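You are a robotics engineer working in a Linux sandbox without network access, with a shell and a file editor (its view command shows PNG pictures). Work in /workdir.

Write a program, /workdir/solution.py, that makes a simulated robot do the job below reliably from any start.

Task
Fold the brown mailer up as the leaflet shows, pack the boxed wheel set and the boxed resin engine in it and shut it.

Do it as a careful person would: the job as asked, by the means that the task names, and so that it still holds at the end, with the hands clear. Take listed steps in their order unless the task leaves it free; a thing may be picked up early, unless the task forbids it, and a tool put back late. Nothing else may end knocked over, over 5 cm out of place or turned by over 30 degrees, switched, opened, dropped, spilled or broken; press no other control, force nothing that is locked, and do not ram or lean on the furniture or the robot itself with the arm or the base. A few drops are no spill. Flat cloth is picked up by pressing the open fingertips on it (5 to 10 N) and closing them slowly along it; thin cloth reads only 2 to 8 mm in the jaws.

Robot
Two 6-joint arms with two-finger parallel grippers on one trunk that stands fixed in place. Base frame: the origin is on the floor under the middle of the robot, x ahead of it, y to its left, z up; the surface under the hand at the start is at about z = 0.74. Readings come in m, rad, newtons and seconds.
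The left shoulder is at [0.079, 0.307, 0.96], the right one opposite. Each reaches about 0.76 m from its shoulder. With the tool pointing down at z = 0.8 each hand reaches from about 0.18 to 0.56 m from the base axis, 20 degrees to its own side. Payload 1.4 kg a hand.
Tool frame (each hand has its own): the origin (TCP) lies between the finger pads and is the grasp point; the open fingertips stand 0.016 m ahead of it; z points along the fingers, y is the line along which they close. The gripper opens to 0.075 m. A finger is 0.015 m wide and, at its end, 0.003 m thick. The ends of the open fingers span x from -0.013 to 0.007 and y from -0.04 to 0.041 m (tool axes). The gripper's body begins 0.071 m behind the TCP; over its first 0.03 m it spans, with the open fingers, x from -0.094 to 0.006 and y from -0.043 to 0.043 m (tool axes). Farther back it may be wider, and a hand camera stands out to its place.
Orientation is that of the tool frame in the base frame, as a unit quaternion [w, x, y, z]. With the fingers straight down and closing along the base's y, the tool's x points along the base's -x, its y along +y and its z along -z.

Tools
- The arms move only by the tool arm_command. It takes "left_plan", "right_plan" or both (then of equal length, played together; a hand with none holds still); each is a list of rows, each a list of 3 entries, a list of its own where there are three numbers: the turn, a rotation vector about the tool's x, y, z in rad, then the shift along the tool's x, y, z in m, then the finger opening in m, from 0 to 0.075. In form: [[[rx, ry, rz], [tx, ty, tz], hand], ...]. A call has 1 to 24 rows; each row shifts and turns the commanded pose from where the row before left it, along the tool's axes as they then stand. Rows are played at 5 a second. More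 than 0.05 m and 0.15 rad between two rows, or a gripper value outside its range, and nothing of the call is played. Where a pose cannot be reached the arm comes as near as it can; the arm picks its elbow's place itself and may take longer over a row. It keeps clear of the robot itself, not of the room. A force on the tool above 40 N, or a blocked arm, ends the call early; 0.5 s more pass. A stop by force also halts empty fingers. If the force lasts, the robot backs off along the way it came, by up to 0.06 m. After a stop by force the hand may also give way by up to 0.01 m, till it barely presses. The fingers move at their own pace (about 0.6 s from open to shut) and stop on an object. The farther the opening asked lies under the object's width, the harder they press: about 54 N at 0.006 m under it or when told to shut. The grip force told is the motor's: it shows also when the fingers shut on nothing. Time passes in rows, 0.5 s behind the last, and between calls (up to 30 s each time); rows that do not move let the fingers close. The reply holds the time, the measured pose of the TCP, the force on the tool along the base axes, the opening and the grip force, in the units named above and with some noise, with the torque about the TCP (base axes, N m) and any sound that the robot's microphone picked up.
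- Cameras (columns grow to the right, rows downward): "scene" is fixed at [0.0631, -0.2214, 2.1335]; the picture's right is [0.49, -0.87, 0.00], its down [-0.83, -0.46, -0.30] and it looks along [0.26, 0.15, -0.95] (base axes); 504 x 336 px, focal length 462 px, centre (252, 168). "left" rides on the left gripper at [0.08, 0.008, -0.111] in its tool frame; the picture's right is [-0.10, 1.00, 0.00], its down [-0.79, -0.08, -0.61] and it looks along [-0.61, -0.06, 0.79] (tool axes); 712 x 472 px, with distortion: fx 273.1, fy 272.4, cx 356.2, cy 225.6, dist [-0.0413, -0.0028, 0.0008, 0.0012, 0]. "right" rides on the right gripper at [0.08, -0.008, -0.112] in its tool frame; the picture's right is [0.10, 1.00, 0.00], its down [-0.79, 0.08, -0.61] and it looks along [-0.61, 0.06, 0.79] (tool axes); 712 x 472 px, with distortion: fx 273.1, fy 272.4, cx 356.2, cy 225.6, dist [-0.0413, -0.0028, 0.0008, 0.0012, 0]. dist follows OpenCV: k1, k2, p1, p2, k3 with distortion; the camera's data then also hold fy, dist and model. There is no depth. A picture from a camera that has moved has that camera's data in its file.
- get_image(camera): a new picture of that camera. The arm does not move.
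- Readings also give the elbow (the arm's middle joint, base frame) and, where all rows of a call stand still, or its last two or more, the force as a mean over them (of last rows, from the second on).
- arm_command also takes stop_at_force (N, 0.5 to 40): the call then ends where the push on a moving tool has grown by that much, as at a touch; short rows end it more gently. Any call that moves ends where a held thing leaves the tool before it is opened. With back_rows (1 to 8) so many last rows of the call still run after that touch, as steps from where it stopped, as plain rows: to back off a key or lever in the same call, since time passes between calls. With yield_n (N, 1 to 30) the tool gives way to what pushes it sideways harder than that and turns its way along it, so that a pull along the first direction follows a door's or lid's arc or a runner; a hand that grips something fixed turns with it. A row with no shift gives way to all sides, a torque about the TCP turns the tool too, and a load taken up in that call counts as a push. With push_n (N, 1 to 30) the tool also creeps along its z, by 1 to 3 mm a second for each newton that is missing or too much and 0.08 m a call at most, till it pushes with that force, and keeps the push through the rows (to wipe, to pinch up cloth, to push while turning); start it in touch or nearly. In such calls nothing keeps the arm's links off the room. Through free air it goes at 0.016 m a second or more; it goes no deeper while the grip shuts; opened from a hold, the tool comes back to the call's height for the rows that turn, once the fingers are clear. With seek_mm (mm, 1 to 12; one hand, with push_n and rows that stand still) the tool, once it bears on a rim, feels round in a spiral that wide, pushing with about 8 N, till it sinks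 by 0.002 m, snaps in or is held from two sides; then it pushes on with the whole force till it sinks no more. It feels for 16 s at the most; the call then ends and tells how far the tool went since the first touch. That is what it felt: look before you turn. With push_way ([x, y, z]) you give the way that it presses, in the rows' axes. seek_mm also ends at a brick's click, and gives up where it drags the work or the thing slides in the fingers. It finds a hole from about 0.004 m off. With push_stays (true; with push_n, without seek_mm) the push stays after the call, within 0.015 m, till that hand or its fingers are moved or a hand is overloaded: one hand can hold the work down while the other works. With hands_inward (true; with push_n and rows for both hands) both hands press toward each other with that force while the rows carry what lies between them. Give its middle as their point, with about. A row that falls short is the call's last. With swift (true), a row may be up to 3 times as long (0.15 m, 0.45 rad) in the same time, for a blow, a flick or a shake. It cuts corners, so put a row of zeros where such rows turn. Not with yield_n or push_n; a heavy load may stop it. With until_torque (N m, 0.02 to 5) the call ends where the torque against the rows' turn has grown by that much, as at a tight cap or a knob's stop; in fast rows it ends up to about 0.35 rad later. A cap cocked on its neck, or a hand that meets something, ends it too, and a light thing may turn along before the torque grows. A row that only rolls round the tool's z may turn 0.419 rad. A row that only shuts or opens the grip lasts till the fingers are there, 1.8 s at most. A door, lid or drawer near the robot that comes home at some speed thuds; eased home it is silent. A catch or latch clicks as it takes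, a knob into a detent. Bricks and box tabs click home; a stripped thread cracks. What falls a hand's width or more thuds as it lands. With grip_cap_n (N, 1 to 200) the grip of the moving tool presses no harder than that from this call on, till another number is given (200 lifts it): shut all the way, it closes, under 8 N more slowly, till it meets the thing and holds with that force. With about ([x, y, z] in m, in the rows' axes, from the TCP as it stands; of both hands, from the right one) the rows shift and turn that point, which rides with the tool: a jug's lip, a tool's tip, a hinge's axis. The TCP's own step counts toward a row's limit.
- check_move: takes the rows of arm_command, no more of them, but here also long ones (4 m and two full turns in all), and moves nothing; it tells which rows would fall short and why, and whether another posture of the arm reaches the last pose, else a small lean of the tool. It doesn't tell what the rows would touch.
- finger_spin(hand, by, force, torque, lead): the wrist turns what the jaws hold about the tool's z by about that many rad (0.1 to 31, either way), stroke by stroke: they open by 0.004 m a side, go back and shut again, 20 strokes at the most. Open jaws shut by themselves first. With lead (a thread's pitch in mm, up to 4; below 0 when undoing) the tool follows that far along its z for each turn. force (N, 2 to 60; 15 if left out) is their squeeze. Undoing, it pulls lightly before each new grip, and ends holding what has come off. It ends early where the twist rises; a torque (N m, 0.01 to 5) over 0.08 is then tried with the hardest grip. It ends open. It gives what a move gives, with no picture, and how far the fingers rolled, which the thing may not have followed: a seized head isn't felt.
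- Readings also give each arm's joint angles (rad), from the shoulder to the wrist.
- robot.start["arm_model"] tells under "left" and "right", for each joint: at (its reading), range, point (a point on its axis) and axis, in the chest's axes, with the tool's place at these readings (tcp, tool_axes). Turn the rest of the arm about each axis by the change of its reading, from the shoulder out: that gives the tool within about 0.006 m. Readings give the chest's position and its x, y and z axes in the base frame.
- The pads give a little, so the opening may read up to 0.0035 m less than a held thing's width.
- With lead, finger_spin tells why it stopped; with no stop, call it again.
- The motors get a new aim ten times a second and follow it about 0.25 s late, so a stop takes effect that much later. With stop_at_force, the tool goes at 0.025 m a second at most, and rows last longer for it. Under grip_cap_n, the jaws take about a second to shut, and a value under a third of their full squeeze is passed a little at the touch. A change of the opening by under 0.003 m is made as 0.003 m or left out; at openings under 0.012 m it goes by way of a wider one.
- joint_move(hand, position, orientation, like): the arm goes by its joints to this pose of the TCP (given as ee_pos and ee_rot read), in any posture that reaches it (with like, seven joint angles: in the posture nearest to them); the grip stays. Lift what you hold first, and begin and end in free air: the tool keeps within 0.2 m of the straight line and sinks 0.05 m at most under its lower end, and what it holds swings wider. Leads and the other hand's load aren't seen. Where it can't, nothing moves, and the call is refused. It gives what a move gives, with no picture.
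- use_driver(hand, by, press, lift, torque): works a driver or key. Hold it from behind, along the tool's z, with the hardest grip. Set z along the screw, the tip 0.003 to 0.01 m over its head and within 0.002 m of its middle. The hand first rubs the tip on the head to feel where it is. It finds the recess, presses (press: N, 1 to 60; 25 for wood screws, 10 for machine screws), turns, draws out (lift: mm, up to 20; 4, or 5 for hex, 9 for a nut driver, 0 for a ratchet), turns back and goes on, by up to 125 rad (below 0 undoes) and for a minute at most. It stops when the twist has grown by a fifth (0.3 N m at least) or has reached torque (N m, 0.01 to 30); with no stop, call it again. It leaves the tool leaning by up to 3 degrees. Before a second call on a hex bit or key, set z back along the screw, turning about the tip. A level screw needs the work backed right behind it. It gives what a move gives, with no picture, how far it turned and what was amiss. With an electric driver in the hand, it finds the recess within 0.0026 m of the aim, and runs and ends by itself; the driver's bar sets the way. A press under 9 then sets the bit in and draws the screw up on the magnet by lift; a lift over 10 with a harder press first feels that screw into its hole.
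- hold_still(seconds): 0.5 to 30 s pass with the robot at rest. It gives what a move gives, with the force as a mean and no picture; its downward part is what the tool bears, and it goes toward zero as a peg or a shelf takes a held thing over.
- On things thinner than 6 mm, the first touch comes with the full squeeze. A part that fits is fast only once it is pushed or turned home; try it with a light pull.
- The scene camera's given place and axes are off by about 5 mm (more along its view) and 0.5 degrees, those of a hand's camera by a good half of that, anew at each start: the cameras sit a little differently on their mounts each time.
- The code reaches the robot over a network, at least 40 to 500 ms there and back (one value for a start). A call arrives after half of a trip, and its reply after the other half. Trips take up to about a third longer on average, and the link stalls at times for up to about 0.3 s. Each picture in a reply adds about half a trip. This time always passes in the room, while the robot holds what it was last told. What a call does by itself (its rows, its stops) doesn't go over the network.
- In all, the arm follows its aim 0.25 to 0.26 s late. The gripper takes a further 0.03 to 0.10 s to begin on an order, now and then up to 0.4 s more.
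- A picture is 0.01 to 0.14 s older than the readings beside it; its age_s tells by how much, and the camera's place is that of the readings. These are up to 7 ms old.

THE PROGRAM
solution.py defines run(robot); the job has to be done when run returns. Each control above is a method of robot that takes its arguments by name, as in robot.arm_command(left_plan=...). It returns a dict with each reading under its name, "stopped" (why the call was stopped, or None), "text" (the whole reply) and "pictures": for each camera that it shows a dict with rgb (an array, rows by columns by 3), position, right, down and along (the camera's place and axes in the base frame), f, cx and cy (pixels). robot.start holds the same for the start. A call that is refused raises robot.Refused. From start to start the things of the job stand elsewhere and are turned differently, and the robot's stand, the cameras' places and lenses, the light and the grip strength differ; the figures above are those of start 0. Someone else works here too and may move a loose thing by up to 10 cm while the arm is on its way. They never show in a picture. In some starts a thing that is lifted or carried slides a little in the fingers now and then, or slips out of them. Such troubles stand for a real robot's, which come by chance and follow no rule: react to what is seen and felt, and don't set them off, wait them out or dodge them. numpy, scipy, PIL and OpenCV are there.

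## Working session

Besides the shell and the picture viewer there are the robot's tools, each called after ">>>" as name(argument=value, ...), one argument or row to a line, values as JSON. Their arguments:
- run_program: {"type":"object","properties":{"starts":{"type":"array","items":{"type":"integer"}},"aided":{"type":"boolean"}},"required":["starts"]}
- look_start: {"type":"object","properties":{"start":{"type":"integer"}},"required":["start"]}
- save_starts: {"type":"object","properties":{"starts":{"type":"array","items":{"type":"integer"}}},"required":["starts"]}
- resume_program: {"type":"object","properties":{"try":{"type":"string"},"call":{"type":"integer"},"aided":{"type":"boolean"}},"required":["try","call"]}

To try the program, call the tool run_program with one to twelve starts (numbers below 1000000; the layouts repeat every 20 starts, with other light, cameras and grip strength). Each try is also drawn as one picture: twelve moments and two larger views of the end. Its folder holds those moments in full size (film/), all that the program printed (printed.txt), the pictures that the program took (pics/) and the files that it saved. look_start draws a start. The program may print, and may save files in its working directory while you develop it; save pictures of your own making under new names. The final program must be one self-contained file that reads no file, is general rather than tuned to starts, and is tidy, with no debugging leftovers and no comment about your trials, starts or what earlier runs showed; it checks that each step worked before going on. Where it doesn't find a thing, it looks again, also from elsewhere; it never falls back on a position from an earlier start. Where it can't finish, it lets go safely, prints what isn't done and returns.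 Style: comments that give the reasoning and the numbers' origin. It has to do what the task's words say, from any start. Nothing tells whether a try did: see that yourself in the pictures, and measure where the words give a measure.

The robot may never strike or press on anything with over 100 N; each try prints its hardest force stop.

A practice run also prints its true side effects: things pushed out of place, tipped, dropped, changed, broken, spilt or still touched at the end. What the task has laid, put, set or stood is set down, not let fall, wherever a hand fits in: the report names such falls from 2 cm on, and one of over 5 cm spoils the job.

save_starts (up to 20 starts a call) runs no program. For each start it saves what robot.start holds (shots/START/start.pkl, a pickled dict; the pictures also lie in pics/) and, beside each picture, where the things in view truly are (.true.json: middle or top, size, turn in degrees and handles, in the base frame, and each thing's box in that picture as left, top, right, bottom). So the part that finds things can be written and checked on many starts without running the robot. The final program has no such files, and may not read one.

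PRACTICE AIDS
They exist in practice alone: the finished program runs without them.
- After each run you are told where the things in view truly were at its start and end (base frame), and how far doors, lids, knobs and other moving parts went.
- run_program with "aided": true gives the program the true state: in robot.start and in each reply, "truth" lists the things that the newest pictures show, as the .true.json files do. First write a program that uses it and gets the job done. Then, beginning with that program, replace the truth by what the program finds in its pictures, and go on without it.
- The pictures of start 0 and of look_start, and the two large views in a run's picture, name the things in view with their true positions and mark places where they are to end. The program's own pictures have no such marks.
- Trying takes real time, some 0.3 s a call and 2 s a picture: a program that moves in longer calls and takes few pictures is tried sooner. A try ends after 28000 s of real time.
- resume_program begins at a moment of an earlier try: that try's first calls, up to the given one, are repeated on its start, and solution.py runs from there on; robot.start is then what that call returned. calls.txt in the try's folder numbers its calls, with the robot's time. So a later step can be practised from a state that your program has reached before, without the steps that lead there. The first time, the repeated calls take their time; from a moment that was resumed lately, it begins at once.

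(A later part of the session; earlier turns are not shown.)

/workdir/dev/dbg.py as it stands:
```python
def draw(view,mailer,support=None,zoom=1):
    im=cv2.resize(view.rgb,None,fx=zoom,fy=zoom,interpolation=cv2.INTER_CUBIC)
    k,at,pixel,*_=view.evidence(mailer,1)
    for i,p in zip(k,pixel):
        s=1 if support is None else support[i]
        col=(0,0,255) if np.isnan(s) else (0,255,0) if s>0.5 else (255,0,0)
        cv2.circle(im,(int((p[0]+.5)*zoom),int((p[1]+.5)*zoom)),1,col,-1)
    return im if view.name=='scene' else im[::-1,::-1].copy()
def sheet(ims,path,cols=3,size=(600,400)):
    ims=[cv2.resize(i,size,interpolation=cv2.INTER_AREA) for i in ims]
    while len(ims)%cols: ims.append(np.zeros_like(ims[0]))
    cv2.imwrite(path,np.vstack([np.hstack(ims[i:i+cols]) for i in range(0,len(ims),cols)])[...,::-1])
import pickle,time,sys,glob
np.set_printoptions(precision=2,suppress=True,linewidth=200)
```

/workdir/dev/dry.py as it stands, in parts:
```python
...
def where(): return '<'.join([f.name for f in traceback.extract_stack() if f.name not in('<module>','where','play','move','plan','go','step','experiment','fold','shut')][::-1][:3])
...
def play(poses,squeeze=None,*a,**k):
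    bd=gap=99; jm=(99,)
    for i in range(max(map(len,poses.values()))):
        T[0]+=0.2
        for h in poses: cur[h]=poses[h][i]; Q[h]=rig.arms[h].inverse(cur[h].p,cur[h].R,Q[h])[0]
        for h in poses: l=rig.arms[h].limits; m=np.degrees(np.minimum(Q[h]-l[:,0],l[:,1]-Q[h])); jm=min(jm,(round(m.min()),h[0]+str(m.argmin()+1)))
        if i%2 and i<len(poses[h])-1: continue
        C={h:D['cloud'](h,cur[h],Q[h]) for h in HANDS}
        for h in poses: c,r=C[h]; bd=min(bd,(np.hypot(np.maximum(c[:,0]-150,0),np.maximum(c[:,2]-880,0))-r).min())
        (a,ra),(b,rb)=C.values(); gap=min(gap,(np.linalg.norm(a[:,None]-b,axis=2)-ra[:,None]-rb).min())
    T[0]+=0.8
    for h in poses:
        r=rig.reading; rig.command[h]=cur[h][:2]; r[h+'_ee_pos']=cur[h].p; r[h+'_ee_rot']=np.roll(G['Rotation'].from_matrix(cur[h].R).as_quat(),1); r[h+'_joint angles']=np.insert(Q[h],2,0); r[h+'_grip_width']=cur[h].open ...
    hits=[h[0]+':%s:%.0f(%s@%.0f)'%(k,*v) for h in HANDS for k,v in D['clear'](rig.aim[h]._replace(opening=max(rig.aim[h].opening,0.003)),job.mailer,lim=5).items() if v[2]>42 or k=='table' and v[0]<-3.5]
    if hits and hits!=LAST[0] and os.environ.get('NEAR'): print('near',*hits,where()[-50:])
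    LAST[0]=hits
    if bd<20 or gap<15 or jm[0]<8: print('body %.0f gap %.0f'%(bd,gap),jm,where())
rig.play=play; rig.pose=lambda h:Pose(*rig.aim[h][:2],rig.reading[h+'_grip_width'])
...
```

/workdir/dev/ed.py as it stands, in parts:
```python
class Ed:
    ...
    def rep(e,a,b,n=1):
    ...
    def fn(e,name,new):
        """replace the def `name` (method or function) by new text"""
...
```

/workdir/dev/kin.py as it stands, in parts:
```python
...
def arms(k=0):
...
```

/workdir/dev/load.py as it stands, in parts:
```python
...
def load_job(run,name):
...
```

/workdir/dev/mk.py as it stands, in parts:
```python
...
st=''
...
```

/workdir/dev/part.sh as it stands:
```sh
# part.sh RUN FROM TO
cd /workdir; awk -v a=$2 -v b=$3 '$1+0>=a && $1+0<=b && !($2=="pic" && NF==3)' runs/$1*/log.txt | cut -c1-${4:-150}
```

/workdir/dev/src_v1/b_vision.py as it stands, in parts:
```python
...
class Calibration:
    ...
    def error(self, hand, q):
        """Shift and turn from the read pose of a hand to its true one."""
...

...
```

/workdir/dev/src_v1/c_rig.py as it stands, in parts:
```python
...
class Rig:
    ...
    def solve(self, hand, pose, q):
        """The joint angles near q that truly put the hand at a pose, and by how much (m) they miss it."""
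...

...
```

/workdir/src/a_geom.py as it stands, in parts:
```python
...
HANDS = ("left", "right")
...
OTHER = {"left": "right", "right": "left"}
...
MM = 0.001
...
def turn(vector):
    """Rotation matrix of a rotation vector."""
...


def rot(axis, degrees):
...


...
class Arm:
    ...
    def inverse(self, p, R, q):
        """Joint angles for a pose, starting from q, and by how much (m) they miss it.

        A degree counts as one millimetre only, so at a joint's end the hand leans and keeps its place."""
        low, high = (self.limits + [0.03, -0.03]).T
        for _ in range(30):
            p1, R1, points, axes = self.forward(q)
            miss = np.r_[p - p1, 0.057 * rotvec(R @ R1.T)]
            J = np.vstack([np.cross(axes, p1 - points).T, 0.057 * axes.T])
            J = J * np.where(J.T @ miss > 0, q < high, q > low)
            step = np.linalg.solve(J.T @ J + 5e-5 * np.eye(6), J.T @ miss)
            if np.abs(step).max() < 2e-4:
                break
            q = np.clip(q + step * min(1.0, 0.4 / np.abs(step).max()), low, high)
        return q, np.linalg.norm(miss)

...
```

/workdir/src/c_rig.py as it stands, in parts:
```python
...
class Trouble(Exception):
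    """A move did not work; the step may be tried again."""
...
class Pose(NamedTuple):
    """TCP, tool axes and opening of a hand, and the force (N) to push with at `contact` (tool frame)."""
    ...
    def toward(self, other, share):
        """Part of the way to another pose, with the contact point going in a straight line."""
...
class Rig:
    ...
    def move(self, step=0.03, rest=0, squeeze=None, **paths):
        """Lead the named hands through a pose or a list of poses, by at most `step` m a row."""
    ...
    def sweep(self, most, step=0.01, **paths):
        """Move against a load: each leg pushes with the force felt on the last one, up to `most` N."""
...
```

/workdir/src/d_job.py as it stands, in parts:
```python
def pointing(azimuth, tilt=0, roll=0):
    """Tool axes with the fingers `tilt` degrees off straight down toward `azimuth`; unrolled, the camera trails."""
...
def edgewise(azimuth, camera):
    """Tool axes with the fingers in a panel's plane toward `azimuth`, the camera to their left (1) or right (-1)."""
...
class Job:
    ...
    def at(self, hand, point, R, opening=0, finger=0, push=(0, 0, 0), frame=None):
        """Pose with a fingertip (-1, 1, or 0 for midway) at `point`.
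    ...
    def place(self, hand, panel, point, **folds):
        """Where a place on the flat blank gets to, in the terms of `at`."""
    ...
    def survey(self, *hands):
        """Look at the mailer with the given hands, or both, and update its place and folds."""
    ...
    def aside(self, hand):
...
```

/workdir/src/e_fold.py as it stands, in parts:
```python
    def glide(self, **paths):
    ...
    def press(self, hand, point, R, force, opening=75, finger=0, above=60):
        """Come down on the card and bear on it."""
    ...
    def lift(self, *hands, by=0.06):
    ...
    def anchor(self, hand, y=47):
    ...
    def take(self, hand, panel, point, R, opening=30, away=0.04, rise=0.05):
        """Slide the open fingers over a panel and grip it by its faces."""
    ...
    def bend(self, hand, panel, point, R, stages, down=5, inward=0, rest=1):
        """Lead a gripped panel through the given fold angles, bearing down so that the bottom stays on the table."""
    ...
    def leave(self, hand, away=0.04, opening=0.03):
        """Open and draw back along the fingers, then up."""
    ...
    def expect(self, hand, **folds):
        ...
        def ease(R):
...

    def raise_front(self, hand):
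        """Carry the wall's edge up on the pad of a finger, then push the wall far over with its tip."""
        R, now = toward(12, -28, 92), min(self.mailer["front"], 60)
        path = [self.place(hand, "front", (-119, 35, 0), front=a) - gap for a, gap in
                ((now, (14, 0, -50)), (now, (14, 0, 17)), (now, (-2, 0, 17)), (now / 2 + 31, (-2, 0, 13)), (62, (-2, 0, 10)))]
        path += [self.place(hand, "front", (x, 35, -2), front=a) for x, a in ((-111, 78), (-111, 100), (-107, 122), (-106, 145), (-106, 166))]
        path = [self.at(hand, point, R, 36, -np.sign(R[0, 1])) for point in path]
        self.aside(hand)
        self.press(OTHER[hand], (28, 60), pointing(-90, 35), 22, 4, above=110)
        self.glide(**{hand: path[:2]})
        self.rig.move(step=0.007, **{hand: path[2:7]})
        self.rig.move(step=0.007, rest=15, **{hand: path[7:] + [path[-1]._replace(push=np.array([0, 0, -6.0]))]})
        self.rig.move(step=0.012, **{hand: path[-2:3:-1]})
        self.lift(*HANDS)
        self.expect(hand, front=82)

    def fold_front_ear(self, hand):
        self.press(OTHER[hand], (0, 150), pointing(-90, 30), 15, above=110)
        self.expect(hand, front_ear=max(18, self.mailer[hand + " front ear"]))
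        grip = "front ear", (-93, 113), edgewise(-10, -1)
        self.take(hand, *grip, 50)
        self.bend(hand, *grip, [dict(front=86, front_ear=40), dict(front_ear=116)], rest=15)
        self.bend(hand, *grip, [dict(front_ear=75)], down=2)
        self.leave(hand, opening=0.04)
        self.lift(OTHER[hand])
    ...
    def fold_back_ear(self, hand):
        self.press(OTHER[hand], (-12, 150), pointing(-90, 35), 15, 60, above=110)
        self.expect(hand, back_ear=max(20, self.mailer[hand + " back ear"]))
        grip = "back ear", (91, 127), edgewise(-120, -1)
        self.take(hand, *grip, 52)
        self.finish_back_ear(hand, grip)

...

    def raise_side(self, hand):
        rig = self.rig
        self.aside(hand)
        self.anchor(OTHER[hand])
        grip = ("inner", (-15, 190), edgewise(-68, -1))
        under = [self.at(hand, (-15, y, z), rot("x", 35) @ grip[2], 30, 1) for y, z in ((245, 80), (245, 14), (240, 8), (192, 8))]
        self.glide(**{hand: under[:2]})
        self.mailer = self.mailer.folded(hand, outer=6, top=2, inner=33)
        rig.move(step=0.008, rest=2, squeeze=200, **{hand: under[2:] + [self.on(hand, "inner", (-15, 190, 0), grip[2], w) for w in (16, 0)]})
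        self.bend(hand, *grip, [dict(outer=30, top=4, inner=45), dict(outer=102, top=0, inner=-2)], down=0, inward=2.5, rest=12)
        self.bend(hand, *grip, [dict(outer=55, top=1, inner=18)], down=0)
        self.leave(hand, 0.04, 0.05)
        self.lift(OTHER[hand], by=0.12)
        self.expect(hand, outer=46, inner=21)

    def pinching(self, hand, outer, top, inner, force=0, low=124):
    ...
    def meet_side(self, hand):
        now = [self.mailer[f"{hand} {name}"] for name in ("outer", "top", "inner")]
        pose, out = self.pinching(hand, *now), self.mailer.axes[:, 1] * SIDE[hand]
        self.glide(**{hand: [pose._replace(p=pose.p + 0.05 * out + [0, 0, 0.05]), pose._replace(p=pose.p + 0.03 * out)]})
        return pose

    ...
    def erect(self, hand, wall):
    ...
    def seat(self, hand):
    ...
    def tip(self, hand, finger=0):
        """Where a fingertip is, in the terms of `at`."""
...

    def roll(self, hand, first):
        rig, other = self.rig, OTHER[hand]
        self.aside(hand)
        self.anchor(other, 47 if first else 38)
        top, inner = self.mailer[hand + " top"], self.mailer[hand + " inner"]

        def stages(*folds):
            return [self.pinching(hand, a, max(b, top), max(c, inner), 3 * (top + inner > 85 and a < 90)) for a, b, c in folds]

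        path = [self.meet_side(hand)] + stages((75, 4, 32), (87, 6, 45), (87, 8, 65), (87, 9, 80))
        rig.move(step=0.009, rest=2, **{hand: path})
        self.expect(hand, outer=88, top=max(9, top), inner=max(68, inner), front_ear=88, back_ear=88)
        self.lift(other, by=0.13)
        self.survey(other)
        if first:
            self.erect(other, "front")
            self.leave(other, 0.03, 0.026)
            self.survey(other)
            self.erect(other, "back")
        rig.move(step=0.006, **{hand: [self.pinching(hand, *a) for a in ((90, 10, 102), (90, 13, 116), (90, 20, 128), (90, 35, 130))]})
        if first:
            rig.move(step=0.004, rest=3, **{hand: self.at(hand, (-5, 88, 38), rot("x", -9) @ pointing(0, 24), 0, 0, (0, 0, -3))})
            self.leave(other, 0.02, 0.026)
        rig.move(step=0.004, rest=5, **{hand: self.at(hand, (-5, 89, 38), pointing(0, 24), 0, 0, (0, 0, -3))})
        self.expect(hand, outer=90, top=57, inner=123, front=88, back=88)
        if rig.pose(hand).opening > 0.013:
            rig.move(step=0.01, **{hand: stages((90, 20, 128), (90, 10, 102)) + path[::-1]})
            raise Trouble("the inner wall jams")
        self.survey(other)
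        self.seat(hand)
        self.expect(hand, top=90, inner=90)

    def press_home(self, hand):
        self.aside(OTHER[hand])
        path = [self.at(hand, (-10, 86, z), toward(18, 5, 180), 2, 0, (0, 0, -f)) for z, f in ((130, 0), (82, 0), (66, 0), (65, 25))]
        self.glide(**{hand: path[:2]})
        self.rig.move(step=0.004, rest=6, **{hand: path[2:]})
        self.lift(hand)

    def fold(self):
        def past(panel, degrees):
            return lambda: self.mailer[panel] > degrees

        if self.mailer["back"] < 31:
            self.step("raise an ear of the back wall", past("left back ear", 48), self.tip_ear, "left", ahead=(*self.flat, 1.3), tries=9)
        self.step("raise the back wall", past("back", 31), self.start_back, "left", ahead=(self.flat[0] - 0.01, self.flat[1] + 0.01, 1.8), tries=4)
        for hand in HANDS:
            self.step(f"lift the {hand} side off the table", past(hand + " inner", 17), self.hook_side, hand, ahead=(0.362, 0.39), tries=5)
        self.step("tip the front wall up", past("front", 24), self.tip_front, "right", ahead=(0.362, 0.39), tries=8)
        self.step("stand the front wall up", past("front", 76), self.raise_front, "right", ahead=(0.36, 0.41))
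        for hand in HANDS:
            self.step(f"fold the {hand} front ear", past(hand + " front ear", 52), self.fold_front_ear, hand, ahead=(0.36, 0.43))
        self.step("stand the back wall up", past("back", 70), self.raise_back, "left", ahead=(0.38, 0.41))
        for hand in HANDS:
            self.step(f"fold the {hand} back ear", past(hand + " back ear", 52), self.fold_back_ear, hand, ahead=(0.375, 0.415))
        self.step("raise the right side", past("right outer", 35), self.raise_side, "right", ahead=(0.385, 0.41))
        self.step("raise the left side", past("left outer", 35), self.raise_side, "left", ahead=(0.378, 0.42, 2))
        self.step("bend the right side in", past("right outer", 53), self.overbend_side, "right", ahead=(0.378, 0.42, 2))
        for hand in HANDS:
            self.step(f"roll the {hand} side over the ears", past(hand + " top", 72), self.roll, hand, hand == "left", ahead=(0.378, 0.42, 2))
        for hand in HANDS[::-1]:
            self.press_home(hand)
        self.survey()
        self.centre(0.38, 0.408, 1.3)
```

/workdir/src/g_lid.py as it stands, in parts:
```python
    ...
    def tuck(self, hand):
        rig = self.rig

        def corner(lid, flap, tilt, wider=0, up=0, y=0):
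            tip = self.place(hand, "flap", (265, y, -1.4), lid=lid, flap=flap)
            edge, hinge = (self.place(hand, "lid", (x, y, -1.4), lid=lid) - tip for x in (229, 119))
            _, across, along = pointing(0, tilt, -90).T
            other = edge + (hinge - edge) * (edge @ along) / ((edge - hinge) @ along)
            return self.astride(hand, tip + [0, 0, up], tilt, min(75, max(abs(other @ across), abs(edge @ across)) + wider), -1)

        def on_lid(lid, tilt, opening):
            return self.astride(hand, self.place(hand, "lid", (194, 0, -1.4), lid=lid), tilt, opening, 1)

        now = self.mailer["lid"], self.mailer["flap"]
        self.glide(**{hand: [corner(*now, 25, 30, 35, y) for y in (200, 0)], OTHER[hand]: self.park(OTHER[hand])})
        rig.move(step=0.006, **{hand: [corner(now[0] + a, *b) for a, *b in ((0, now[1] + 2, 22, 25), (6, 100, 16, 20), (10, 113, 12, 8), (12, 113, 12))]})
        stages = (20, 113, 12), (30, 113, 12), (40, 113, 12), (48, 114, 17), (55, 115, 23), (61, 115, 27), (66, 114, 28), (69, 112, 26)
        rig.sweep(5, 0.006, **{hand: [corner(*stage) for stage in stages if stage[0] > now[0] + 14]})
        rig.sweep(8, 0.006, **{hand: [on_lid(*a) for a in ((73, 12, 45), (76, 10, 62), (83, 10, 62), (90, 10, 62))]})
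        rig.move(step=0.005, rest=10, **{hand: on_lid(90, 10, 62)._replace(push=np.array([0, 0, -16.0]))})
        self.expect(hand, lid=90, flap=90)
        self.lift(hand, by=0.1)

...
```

```bash
cd /workdir; sh dev/part.sh 093_start27 535 547 150 | grep -v " pic " | sed 's/wheel=([^)]*)//; s/resin=([^)]*)//'; echo; sh dev/part.sh 093_start31 237 268 150 | grep -v " pic "; echo; sh dev/part.sh 093_start31 173 184 150 | grep -v " pic "; grep -n "tilt" runs/093_start30/log.txt | head -3;  sh dev/part.sh 093_start30 56 64 150
```

```text
536  L -53,-0,160|9,0,188 F-0.1,-0.1,0.6 g68/0 R -159,417,184 F-0.1,-0.0,0.0  
537  L -43,-1,95|2,-1,105 F0.3,0.3,-1.3 g46/0 M=(459,3,0,2,0)   T=89 L=59 
538  L -45,2,81|-8,2,99 F0.5,0.3,-1.2 g41/0 M=(460,3,0,2,0)  T=92 L=66 
539  L -45,2,75|-7,2,96 F1.5,-0.1,-2.5 g44/0 M=(461,3,0,2,0)   T=90 L=68 
540  L -47,2,67|-4,2,89 F0.7,-0.4,-2.8 g49/0 M=(462,3,0,2,0)   T=86 L=72 
541  L -53,-1,77|-9,-0,87 F-0.4,-0.2,-1.9 g45/0 M=(459,2,0,2,0)   T=76 L=73 lt=93 
542  L -74,-3,70|-13,-2,81 F-1.0,-0.2,-1.3 g62/1 M=(454,1,0,2,0)   L=76 
543  L -79,-2,63|-18,-2,74 F-0.8,-0.2,-1.5 g62/1 M=(450,1,0,2,0)   T=75 L=82 
544  L -79,-2,60|-18,-2,71 F0.5,-0.4,-3.6 g62/0 T=67 L=84 
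545  L -82,-1,53|-20,-1,63 F0.2,-0.0,-15.8 g62/2 T=47 F=91 L=87 
546  L -80,1,154|-19,2,164 F-0.2,-0.2,-0.1 g62/0 M=(446,1,0,2,0)   T=62 L=53 
547  L -51,209,240 F0.5,-0.2,0.1 R -47,213,242 F0.6,-0.6,-0.8  

238  R -34,153,14|2,153,14 F-0.2,0.2,0.2 g36/0  
239  R -36,155,-1|-0,154,-1 F0.2,-0.0,-14.5 g36/0 M=(399,5,0,1,0) 
240  L 64,129,78|76,147,64 F0.1,0.1,0.3 g26/0  
241  L 63,105,47|75,123,33 F-0.1,0.1,0.0 g26/0  
242  L 68,113,39 F0.3,0.3,0.2 g2/55 B=39 
243  L 47,123,31 F-1.2,3.0,-5.3 g2/55 lbe=-1 lw=-29 rw=-8 B~105 
244  L 29,123,24 F2.0,-1.4,-9.7 g2/55 M=(397,5,0,2,0) lbe=-9 rbe=-5 lw=-35 rw=-10 B~138 
245  L 29,123,24 F2.0,-1.5,-9.7 g2/55 rbe=-6 
246  L 53,123,33 F0.4,0.4,-5.3 g2/55 M=(397,5,1,2,0) lbe=0 lw=-28 rbe=-1 rw=7 B~89 
247  L 27,77,36 F0.8,-0.0,-5.3 g2/55 M=(397,5,0,2,0) lbe=115 B=85 lw=-18 L=0 
248  L 27,77,36 F0.9,0.0,-5.4 g2/55  
249  L 27,105,37 F2.4,-1.3,-5.2 g2/55 M=(398,5,0,2,0) lbe=66 
250  L 21,96,37|30,118,36 F1.2,-0.7,-1.6 g24/0 lbe=65 B=78 
251  L 19,98,90|28,120,89 F0.2,-0.0,-0.4 g24/0  
252  R -35,153,59|1,153,58 F-0.1,0.8,0.2 g36/0 M=(398,5,1,2,0) 
253  L -61,145,198 F-0.1,0.1,1.0 R -59,145,198 F-0.5,0.0,1.2  
256  L -43,151,13|17,151,13 F-0.1,-0.1,0.3 g60/0  
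257  L -44,153,0|16,153,-0 F-0.1,-0.5,-15.1 g60/0  
258  R 19,150,64|67,167,54 F0.3,-0.5,-0.2 g52/0 M=(398,5,0,2,0) 
259  R 25,115,41|72,133,31 F-0.2,0.3,0.9 g52/0  
260  R 51,123,37 F-0.6,1.1,1.0 g2/55 M=(398,5,1,2,0) rbe=20 rw=12 B=77 
261  R 25,77,36 F-0.8,0.0,-4.0 g2/55 M=(397,5,0,1,0) rbe=116 rw=98 B=86 F=81 
262  R 25,77,36 F-0.5,-0.1,-4.1 g2/54  
263  R 25,106,37 F-0.6,-0.1,-1.1 g2/55 rbe=66 rw=56 
264  R 19,96,36|29,118,36 F0.4,-0.4,-0.1 g24/0 M=(397,5,1,1,0) B=78 
265  R 19,98,91|28,120,91 F-0.5,-0.0,0.5 g24/0 L=-1 
266  L -42,152,62|18,152,63 F-0.1,-0.3,-1.1 g60/0  
267  L -60,146,200 F-0.2,0.1,0.3 R -60,143,200 F0.1,-0.1,0.1  

174  R -43,432,185 F0.5,0.0,-1.2  
175  L 28,61,14 F-0.1,-0.1,-0.1 g4/0  
176  L 24,63,-1 F-0.2,-0.4,-21.7 g4/0  
177  R -126,36,11|-90,39,18 F-0.5,0.1,0.5 g36/0 F=25 
178  R -77,40,49|-40,41,51 F4.5,-0.2,-1.0 g37/1 M=(374,12,0,-3,0) F=68 
179  R -54,36,10|-17,37,10 F6.1,0.1,-9.0 g37/2 M=(375,11,0,-2,0) F=91 
180  R -54,36,10|-17,37,10 F6.1,0.0,-9.0 g37/2  
181  R -85,36,43|-49,39,49 F-0.4,0.6,2.2 g36/0 M=(382,8,0,2,0) F=53 B=40 
182  L 28,63,59 F0.1,0.2,-0.3 g4/0 R -84,34,104|-48,37,109 F-0.1,0.6,0.6 g36/0 F=50 
183  L -59,144,202 F0.2,-0.1,-1.1 R -60,145,200 F-0.2,-0.0,0.2  
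80:tilt back ear {20: 5, 23: 0, 26: -9}
93:tilt back ear {20: 7, 23: 0, 26: -9}
106:tilt back ear {20: 6, 23: 0, 26: -9}
57  L 80,80,13|80,155,9 F-0.3,0.6,1.4 g75/0 R 9,401,184 F0.3,-0.2,-0.3  
58  L 78,83,-1|78,157,-3 F0.0,-0.7,-19.3 g75/0 M=(276,-22,1,1,0) 
59  L 78,84,-0|78,148,-2 F0.5,-1.2,-20.5 g64/11 M=(276,-18,1,1,0) 
60  L 77,84,-0|78,148,2 F0.4,-0.8,-20.1 g64/10 lbe=4 
61  L 79,81,3|80,156,6 F0.3,-0.9,-2.5 g74/0 R 5,395,184|13,409,184 F-0.0,-0.2,0.4 g16/0 lbe=1 
62  L 62,77,88|62,152,90 F-0.1,-0.1,-0.4 g75/0 R -2,398,274|5,412,274 F0.2,0.0,-0.4 g16/0  
63  L -19,145,201 F-0.0,-0.2,-1.0 R -19,145,200 F-0.1,-0.1,0.3  
```

```bash
cd /workdir; cat dev/load.py; cat > /tmp/t1.py <<'EOF'
exec(open('/workdir/dev/load.py').read())
job=load_job('093_start30','56'); rig=job.rig
hand='left'; point=(82,80); outward=np.array([0,1,0]); azimuth=0; finger=-np.sign(pointing(0)[:,1]@outward)
def pose(degrees, opening, force, z=1):
    R = turn(np.cross(outward, [0, 0, 1]) * np.radians(degrees)) @ pointing(azimuth, tilt)
    return job.at(hand, (*point, z), R, opening, finger, (0, 0, -force))
arm=rig.arms[hand]; print(np.degrees(arm.limits).T)
for x,y in((0.275,-0.02),(0.275,0.02),(0.29,-0.02)):
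  job.mailer.state[:3]=x,y,0.02
  for tilt in(14,17,20,23):
    out=[]; q=np.array([0, 0.2, 1.6, 1.3, 1.57, 0])
    for d in(-3,15,28,40,48,55):
        P=pose(d,63,17); q=arm.inverse(P.p,P.R,q)[0]; sh,tw=rig.calibration.error(hand,q); q,miss=arm.inverse(P.p-sh,tw.T@P.R,q)
        m=np.degrees(np.minimum(q-arm.limits[:,0],arm.limits[:,1]-q))
        out.append('%.0f(j%d:%.0f m%.0f)'%(rig.ease(hand,[P]),m.argmin()+1,m.min(),miss*1000))
    print(x,y,tilt,*out)
EOF
python3 /tmp/t1.py
```

```text
import glob,pickle,sys
exec(''.join(open(f).read() for f in sorted(glob.glob('/workdir/src/*.py'))))
STATE=''
exec(open('/workdir/dev/harness.py').read()); exec(open('/workdir/dev/dbg.py').read())
def load_job(run,name):
    n,prev,d=pickle.load(open(sorted(glob.glob(f'/workdir/runs/{run}*/ck_{name}.pkl'))[-1],'rb'))
    job=object.__new__(Job); job.__dict__.update(restore(d)); job.rig.aim={h:Pose(*a) for h,a in job.rig.aim.items()}; return job
def load_log(run): return pickle.load(open(sorted(glob.glob(f'/workdir/runs/{run}*/log.pkl'))[-1],'rb'))
[[-148.  -88.    2.  -88.    2. -118.]
 [ 173.  118.  175.   88.  178.  118.]]
0.275 -0.02 14 29(j3:58 m0) 40(j4:50 m0) 39(j4:33 m0) 25(j4:15 m0) 13(j4:2 m0) -125(j4:2 m47)
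0.275 -0.02 17 19(j3:55 m0) 31(j4:54 m0) 38(j4:37 m0) 28(j4:19 m0) 17(j4:4 m0) -90(j4:2 m35)
0.275 -0.02 20 10(j3:52 m0) 22(j4:57 m0) 30(j4:40 m0) 31(j4:22 m0) 20(j4:8 m0) 6(j4:2 m3)
0.275 -0.02 23 1(j3:49 m0) 14(j4:61 m0) 22(j4:44 m0) 28(j4:26 m0) 23(j4:12 m0) 11(j4:2 m1)
0.275 0.02 14 29(j3:53 m0) 40(j4:56 m0) 46(j4:41 m0) 34(j4:24 m0) 24(j4:12 m0) 13(j4:2 m1)
0.275 0.02 17 19(j3:49 m0) 30(j4:59 m0) 38(j4:44 m0) 37(j4:28 m0) 27(j4:15 m0) 18(j4:3 m0)
0.275 0.02 20 9(j3:46 m0) 21(j3:60 m0) 29(j4:48 m0) 35(j4:31 m0) 30(j4:19 m0) 21(j4:7 m0)
0.275 0.02 23 -0(j3:43 m0) 12(j3:57 m0) 21(j4:52 m0) 27(j4:35 m0) 30(j4:23 m0) 24(j4:11 m0)
0.29 -0.02 14 39(j3:62 m0) 50(j4:49 m0) 38(j4:32 m0) 24(j4:14 m0) 10(j4:2 m1) -142(j4:2 m52)
0.29 -0.02 17 34(j3:59 m0) 45(j4:53 m0) 41(j4:36 m0) 27(j4:17 m0) 15(j4:3 m0) -106(j4:2 m40)
0.29 -0.02 20 24(j3:55 m0) 36(j4:57 m0) 43(j4:40 m0) 30(j4:21 m0) 19(j4:7 m0) 3(j4:2 m27)
0.29 -0.02 23 15(j3:52 m0) 27(j4:60 m0) 36(j4:43 m0) 33(j4:25 m0) 22(j4:11 m0) 9(j4:2 m2)
```

```bash
cd /workdir; cat > /tmp/e1.py <<'EOF'
exec(open('/workdir/dev/ed.py').read())
with Ed('a_') as e:
    e.rep('''            J = J * np.where(J.T @ miss > 0, q < high, q > low)
            step = np.linalg.solve(J.T @ J + 5e-5 * np.eye(6), J.T @ miss)
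''','''            for _ in range(3):
                step = np.linalg.solve(J.T @ J + 5e-5 * np.eye(6), J.T @ miss)
                blocked = (step > 0) & (q >= high) | (step < 0) & (q <= low)
                if not blocked.any():
                    break
                J = J * ~blocked
''')
with Ed('e_') as e:
    e.fn('raise_front','''
    def raise_front(self, hand):
        """Carry the wall's edge up on the pad of a finger, then push the wall far over with its tip."""
        R, now = toward(12, -28, 92), min(self.mailer["front"], 60)

        def pose(point, push=(0, 0, 0)):
            return self.at(hand, point, R, 36, -np.sign(R[0, 1]), push)

        def on_edge(angle, ahead, below, force=0):
            return pose(self.place(hand, "front", (-119, 35, 0), front=angle) + [ahead, 0, -below], (force, 0, 0))

        def on_face(angle, x, force=0):
            return pose(self.place(hand, "front", (x, 35, -2), front=angle), rot("y", angle) @ [0, 0, force])

        self.aside(hand)
        self.press(OTHER[hand], (28, 60), pointing(-90, 35), 22, 4, above=110)
        self.glide(**{hand: [on_edge(now, -14, -50), on_edge(now, -14, 17)]})
        self.rig.move(step=0.007, **{hand: [on_edge(now, 2, 17), on_edge(now / 2 + 31, 2, 13, 2), on_edge(62, 2, 10, 3.5),
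                                            on_face(78, -111, 3.5), on_face(100, -111, 3.5)]})
        self.rig.move(step=0.007, rest=15, **{hand: [on_face(122, -107, 3.5), on_face(145, -106, 3), on_face(166, -106, 6)]})
        self.rig.move(step=0.012, **{hand: [on_face(145, -106), on_face(122, -107), on_face(100, -111), on_edge(62, 2, 10)]})
        self.lift(*HANDS)
        self.expect(hand, front=82)
''')
    e.rep('grip = "back ear", (91, 127), edgewise(-120, -1)','grip = "back ear", (91, 133), edgewise(-120, -1)')
    e.rep('''    def raise_side(self, hand):''','''    def straighten_wing(self, hand):
        """Bend a wing of the lid back that has been brushed forward, into the way of the side wall."""
        self.aside(hand)
        self.anchor(OTHER[hand], 38)
        grip = "wing", (185, 121), edgewise(-135, -1)
        self.take(hand, *grip, 40)
        self.bend(hand, *grip, [dict(wing=-22)], down=0, rest=5)
        self.bend(hand, *grip, [dict(wing=-5)], down=0)
        self.leave(hand, 0.045)
        self.lift(OTHER[hand], by=0.13)

    def raise_side(self, hand):''')
    e.rep('''        now = [self.mailer[f"{hand} {name}"] for name in ("outer", "top", "inner")]
        pose, out = self.pinching(hand, *now),''','''        now = [self.mailer[f"{hand} {name}"] for name in ("outer", "top", "inner")]
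        pose, out = self.pinching(hand, *np.minimum(now, (90, 4, 32))),''')
    e.fn('roll','''
    def roll(self, hand, first):
        rig, other = self.rig, OTHER[hand]
        self.aside(hand)
        self.anchor(other, 47 if first else 38)
        # An inner wall that hangs down from an earlier try has to be pushed up over the ears.
        force = 3 * (self.mailer[hand + " inner"] > 55)

        def stages(*folds):
            return [self.pinching(hand, *fold) for fold in folds]

        def astride(lean):
            return self.at(hand, (-5, 88.5, 38), rot("x", -lean) @ pointing(0, 24), 0, 0, (0, 0, -3))

        path = [self.meet_side(hand)] + stages((75, 4, 32, force), (87, 6, 45, force), (87, 8, 65, force / 2), (87, 9, 80))
        rig.move(step=0.009, rest=2, **{hand: path})
        self.expect(hand, outer=92, top=max(11, self.mailer[hand + " top"]), inner=max(54, self.mailer[hand + " inner"]),
                    front_ear=93, back_ear=93)
        if first:
            self.lift(other, by=0.13)
            self.survey(other)
            self.erect(other, "front")
            self.leave(other, 0.03, 0.026)
            self.survey(other)
            self.erect(other, "back")
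        rig.move(step=0.006, **{hand: stages((90, 10, 102), (90, 13, 116), (90, 20, 128), (90, 35, 130))})
        rig.move(step=0.004, rest=3, **{hand: astride(9)})
        for _ in range(2):
            # Fingers that have crept up to the fold have no lever on the inner wall: loosen them and wedge them down.
            p, R, opening, *_ = rig.pose(hand)
            height = self.tip(hand)[2]
            if height > 46:
                deeper = p + R[:, 2] * (height - 35) * MM
                rig.move(step=0.004, rest=2, **{hand: [Pose(place, R, opening + 0.0045) for place in (p, deeper, deeper)]})
                rig.move(step=0.004, rest=3, **{hand: [Pose(deeper, R, 0), astride(9)]})
        if first:
            self.leave(other, 0.02, 0.026)
        else:
            self.lift(other, by=0.13)
        rig.move(step=0.004, rest=5, **{hand: astride(0)})
        if rig.pose(hand).opening > 0.013:
            rig.move(step=0.01, **{hand: stages((90, 20, 128), (90, 10, 102), (87, 8, 65), (75, 4, 32), (55, 4, 32))})
            raise Trouble("the inner wall jams")
        self.expect(hand, outer=90, top=57, inner=123, front=88, back=88, front_ear=90, back_ear=90)
        self.survey(other)
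        self.seat(hand)
        self.expect(hand, top=86, inner=94)
''')
    e.rep('''        self.step("raise the right side",''','''        for hand in HANDS:
            self.step(f"straighten the {hand} wing", lambda: self.mailer[hand + " wing"] < 14, self.straighten_wing, hand)
        self.step("raise the right side",''')
with Ed('g_') as e:
    e.rep('''        rig.move(step=0.006, **{hand: [corner(now[0] + a, *b) for a, *b in ((0, now[1] + 2, 22, 25), (6, 100, 16, 20), (10, 113, 12, 8), (12, 113, 12))]})
        stages = (20, 113, 12), (30, 113, 12), (40, 113, 12), (48, 114, 17), (55, 115, 23), (61, 115, 27), (66, 114, 28), (69, 112, 26)
        rig.sweep(5, 0.006, **{hand: [corner(*stage) for stage in stages if stage[0] > now[0] + 14]})
''','''        # The far finger closes on the lid only once the lid leans so far that this finger is well below the fold.
        def stages(*folds):
            return [corner(lid, flap, tilt, np.interp(lid, (15, 32), (20, 0))) for lid, flap, tilt in folds]

        first = stages((now[0] + 2, now[1] + 6, 18), (now[0] + 5, 100, 14), (now[0] + 9, 115, 12))
        rig.move(step=0.006, **{hand: [corner(now[0], now[1] + 2, 22, 25)] + first})
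        folds = (15, 116, 12), (22, 116, 12), (30, 114, 12), (39, 113, 12), (48, 114, 17), (55, 115, 23), (61, 115, 27), (66, 114, 28), (69, 112, 26)
        rig.sweep(5, 0.006, **{hand: stages(*(fold for fold in folds if fold[0] > now[0] + 11))})
''')
EOF
python3 /tmp/e1.py; python3 dev/mk.py x1 093_start31 269 && python3 dev/dry.py | grep -v "lift<\|free_box\|^--"
```

```text
/workdir/runs/093_start31 269
body 99 gap 99 (2, 'r4') bend<straighten_wing
body 99 gap 99 (2, 'r4') bend<straighten_wing
body 99 gap 99 (2, 'r4') leave<straighten_wing
body 99 gap 99 (2, 'r4') glide<survey
PATH left lfe:1(u+1@67 row11/12) glide<press<anchor
PATH right rfe:-4(f-1@13 row2/12) ro:-5(f-1@28 row3/12) rt:-7(f-1@35 row3/12) ri:-13(palm@99 row2/12) overbend_side
PATH right ri:-3(f-1@41 row8/9) glide<take<erect
body 84 gap 0 (48, 'r3') seat<roll
body 53 gap 1 (48, 'r4') seat<roll
body 90 gap 3 (47, 'l3') seat<roll
body 62 gap 6 (50, 'l4') seat<roll
PATH left table:-1(f-1@0 row2/3) pack
PATH right table:-1(f-1@0 row2/3) pack
body 99 gap 99 (2, 'l4') glide<take<crease_wing
body 99 gap 99 (2, 'l4') take<crease_wing
body 99 gap 99 (7, 'r4') glide<take<crease_wing
body 99 gap 99 (5, 'r6') glide<pinch_wing
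dry ok, 619 s
```

```bash
cd /workdir; sed -i "s/if bd<20 or gap<15 or jm\[0\]<8: print('body %.0f gap %.0f'%(bd,gap),jm,where())/if bd<20 or gap<15 or jm[0]<8: print('body %.0f gap %.0f'%(bd,gap),jm,where(),[SRC[f.lineno-1].strip()[:110] for f in traceback.extract_stack() if f.name==where().split('<')[0]][-1] if gap<15 else '')/" dev/dry.py; python3 dev/dry.py | grep "seat"; sed -n 1,200p dev/design.py | grep -n "^def " 
```

```text
body 84 gap 0 (48, 'r3') seat<roll rig.move(step=0.01, **{other: [prop(wall - 40, 20, 15), prop(wall - 22, 10, 15)]})
body 53 gap 1 (48, 'r4') seat<roll rig.move(step=0.004, rest=1, **{other: [prop(wall - 22, 4, 15), prop(wall - 22, 4, 15, 10)]})
PATH left lfe:-1(f+1@0 row5/10) lo:-4(f-1@14 row4/10) lt:-3(f-1@14 row4/10) li:-3(f-1@6 row5/10) lift<seat<roll
body 90 gap 3 (47, 'l3') seat<roll rig.move(step=0.01, **{other: [prop(wall - 40, 20, 15), prop(wall - 22, 10, 15)]})
body 62 gap 6 (50, 'l4') seat<roll rig.move(step=0.004, rest=1, **{other: [prop(wall - 22, 4, 15), prop(wall - 22, 4, 15, 10)]})
PATH right ro:-3(f+1@15 row4/10) rt:-4(f+1@7 row5/10) rfe:-1(f-1@-0 row5/10) ri:-4(f+1@7 row5/10) lift<seat<roll
6:def box(x=0.36,y=0,yaw=0,**ang):
11:def _cyl(x,r,z0,z1): return [(x+r*np.cos(a),r*np.sin(a),z) for a in np.arange(8)*np.pi/4 for z in(z0,z1)]
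12:def _blk(x0,x1,y0,y1,z): return [(x,y,z) for x in(x0,x1) for y in(y0,y1)]
18:def _edgepts(h):
22:def _grid(i):
27:def clear(P,m=None,lim=8):
38:def reach(h,P,q=None):
46:def cloud(h,P,q):
51:def report(tag='',lim=8,**poses):
60:def render(poses,m=None,az=-60,el=30,size=400,scale=1.0):
76:def toward(dx,dy,roll_az):
79:def hgap(P,Q):
86:def led(h,P):
88:def gap(**poses):
```

```bash
cd /workdir; cat > /tmp/e1.py <<'EOF'
exec(open('/workdir/dev/ed.py').read())
with Ed('g_') as e:
    e.rep('''        rig.sweep(8, 0.006,''','''        self.expect(hand, lid=64, flap=109)
        self.survey(OTHER[hand])
        rig.sweep(8, 0.006,''')
EOF
python3 /tmp/e1.py; python3 dev/mk.py x1 093_start27 431 && python3 dev/dry.py | grep -v "lift<\|free_box\|^--"; python3 dev/mk.py x1 093_start30 cal && python3 dev/dry.py | grep -v "lift<\|free_box\|^--" | cut -c1-150; python3 dev/mk.py x1
```

```text
/workdir/runs/093_start27 431
body 99 gap 99 (7, 'l4') glide<take<crease_wing 
body 99 gap 99 (6, 'r6') glide<pinch_wing 
body 99 gap 99 (5, 'l6') glide<pinch_wing 
dry ok, 228 s

/workdir/runs/093_start30 31
body 99 gap 99 (4, 'l4') glide<take<start_back 
PATH left lfe:1(u+1@66 row11/12) glide<press<anchor
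PATH right rfe:-4(f-1@13 row2/12) ro:-5(f-1@28 row3/12) rt:-7(f-1@35 row3/12) ri:-13(palm@99 row2/12) overbend_side
PATH right ri:-3(f-1@41 row8/9) glide<take<erect
body 85 gap 6 (48, 'r3') seat<roll rig.move(step=0.01, **{other: [prop(wall - 40, 20, 15), prop(wall - 22, 10, 15)]})
body 54 gap 7 (51, 'r4') seat<roll rig.move(step=0.004, rest=1, **{other: [prop(wall - 22, 4, 15), prop(wall - 22, 4, 15, 10)]})
body 86 gap 7 (48, 'l3') seat<roll rig.move(step=0.01, **{other: [prop(wall - 40, 20, 15), prop(wall - 22, 10, 15)]})
body 60 gap 8 (51, 'l4') seat<roll rig.move(step=0.004, rest=1, **{other: [prop(wall - 22, 4, 15), prop(wall - 22, 4, 15, 10)]})
PATH left table:-1(f-1@0 row2/3) pack
PATH right table:-1(f+1@0 row2/3) pack
body 99 gap 99 (5, 'r6') glide<pinch_wing 
dry ok, 985 s
tilt back ear {20: 5, 23: 0, 26: -9}
tilt back ear {20: 5, 23: 1, 26: -8}
tilt inner {20: 21, 23: 13, 26: 2}
tilt inner {20: 19, 23: 8, 26: -2}
tilt front {20: 15, 23: 17, 26: 15}
tilt front {20: 15, 23: 17, 26: 19}
```

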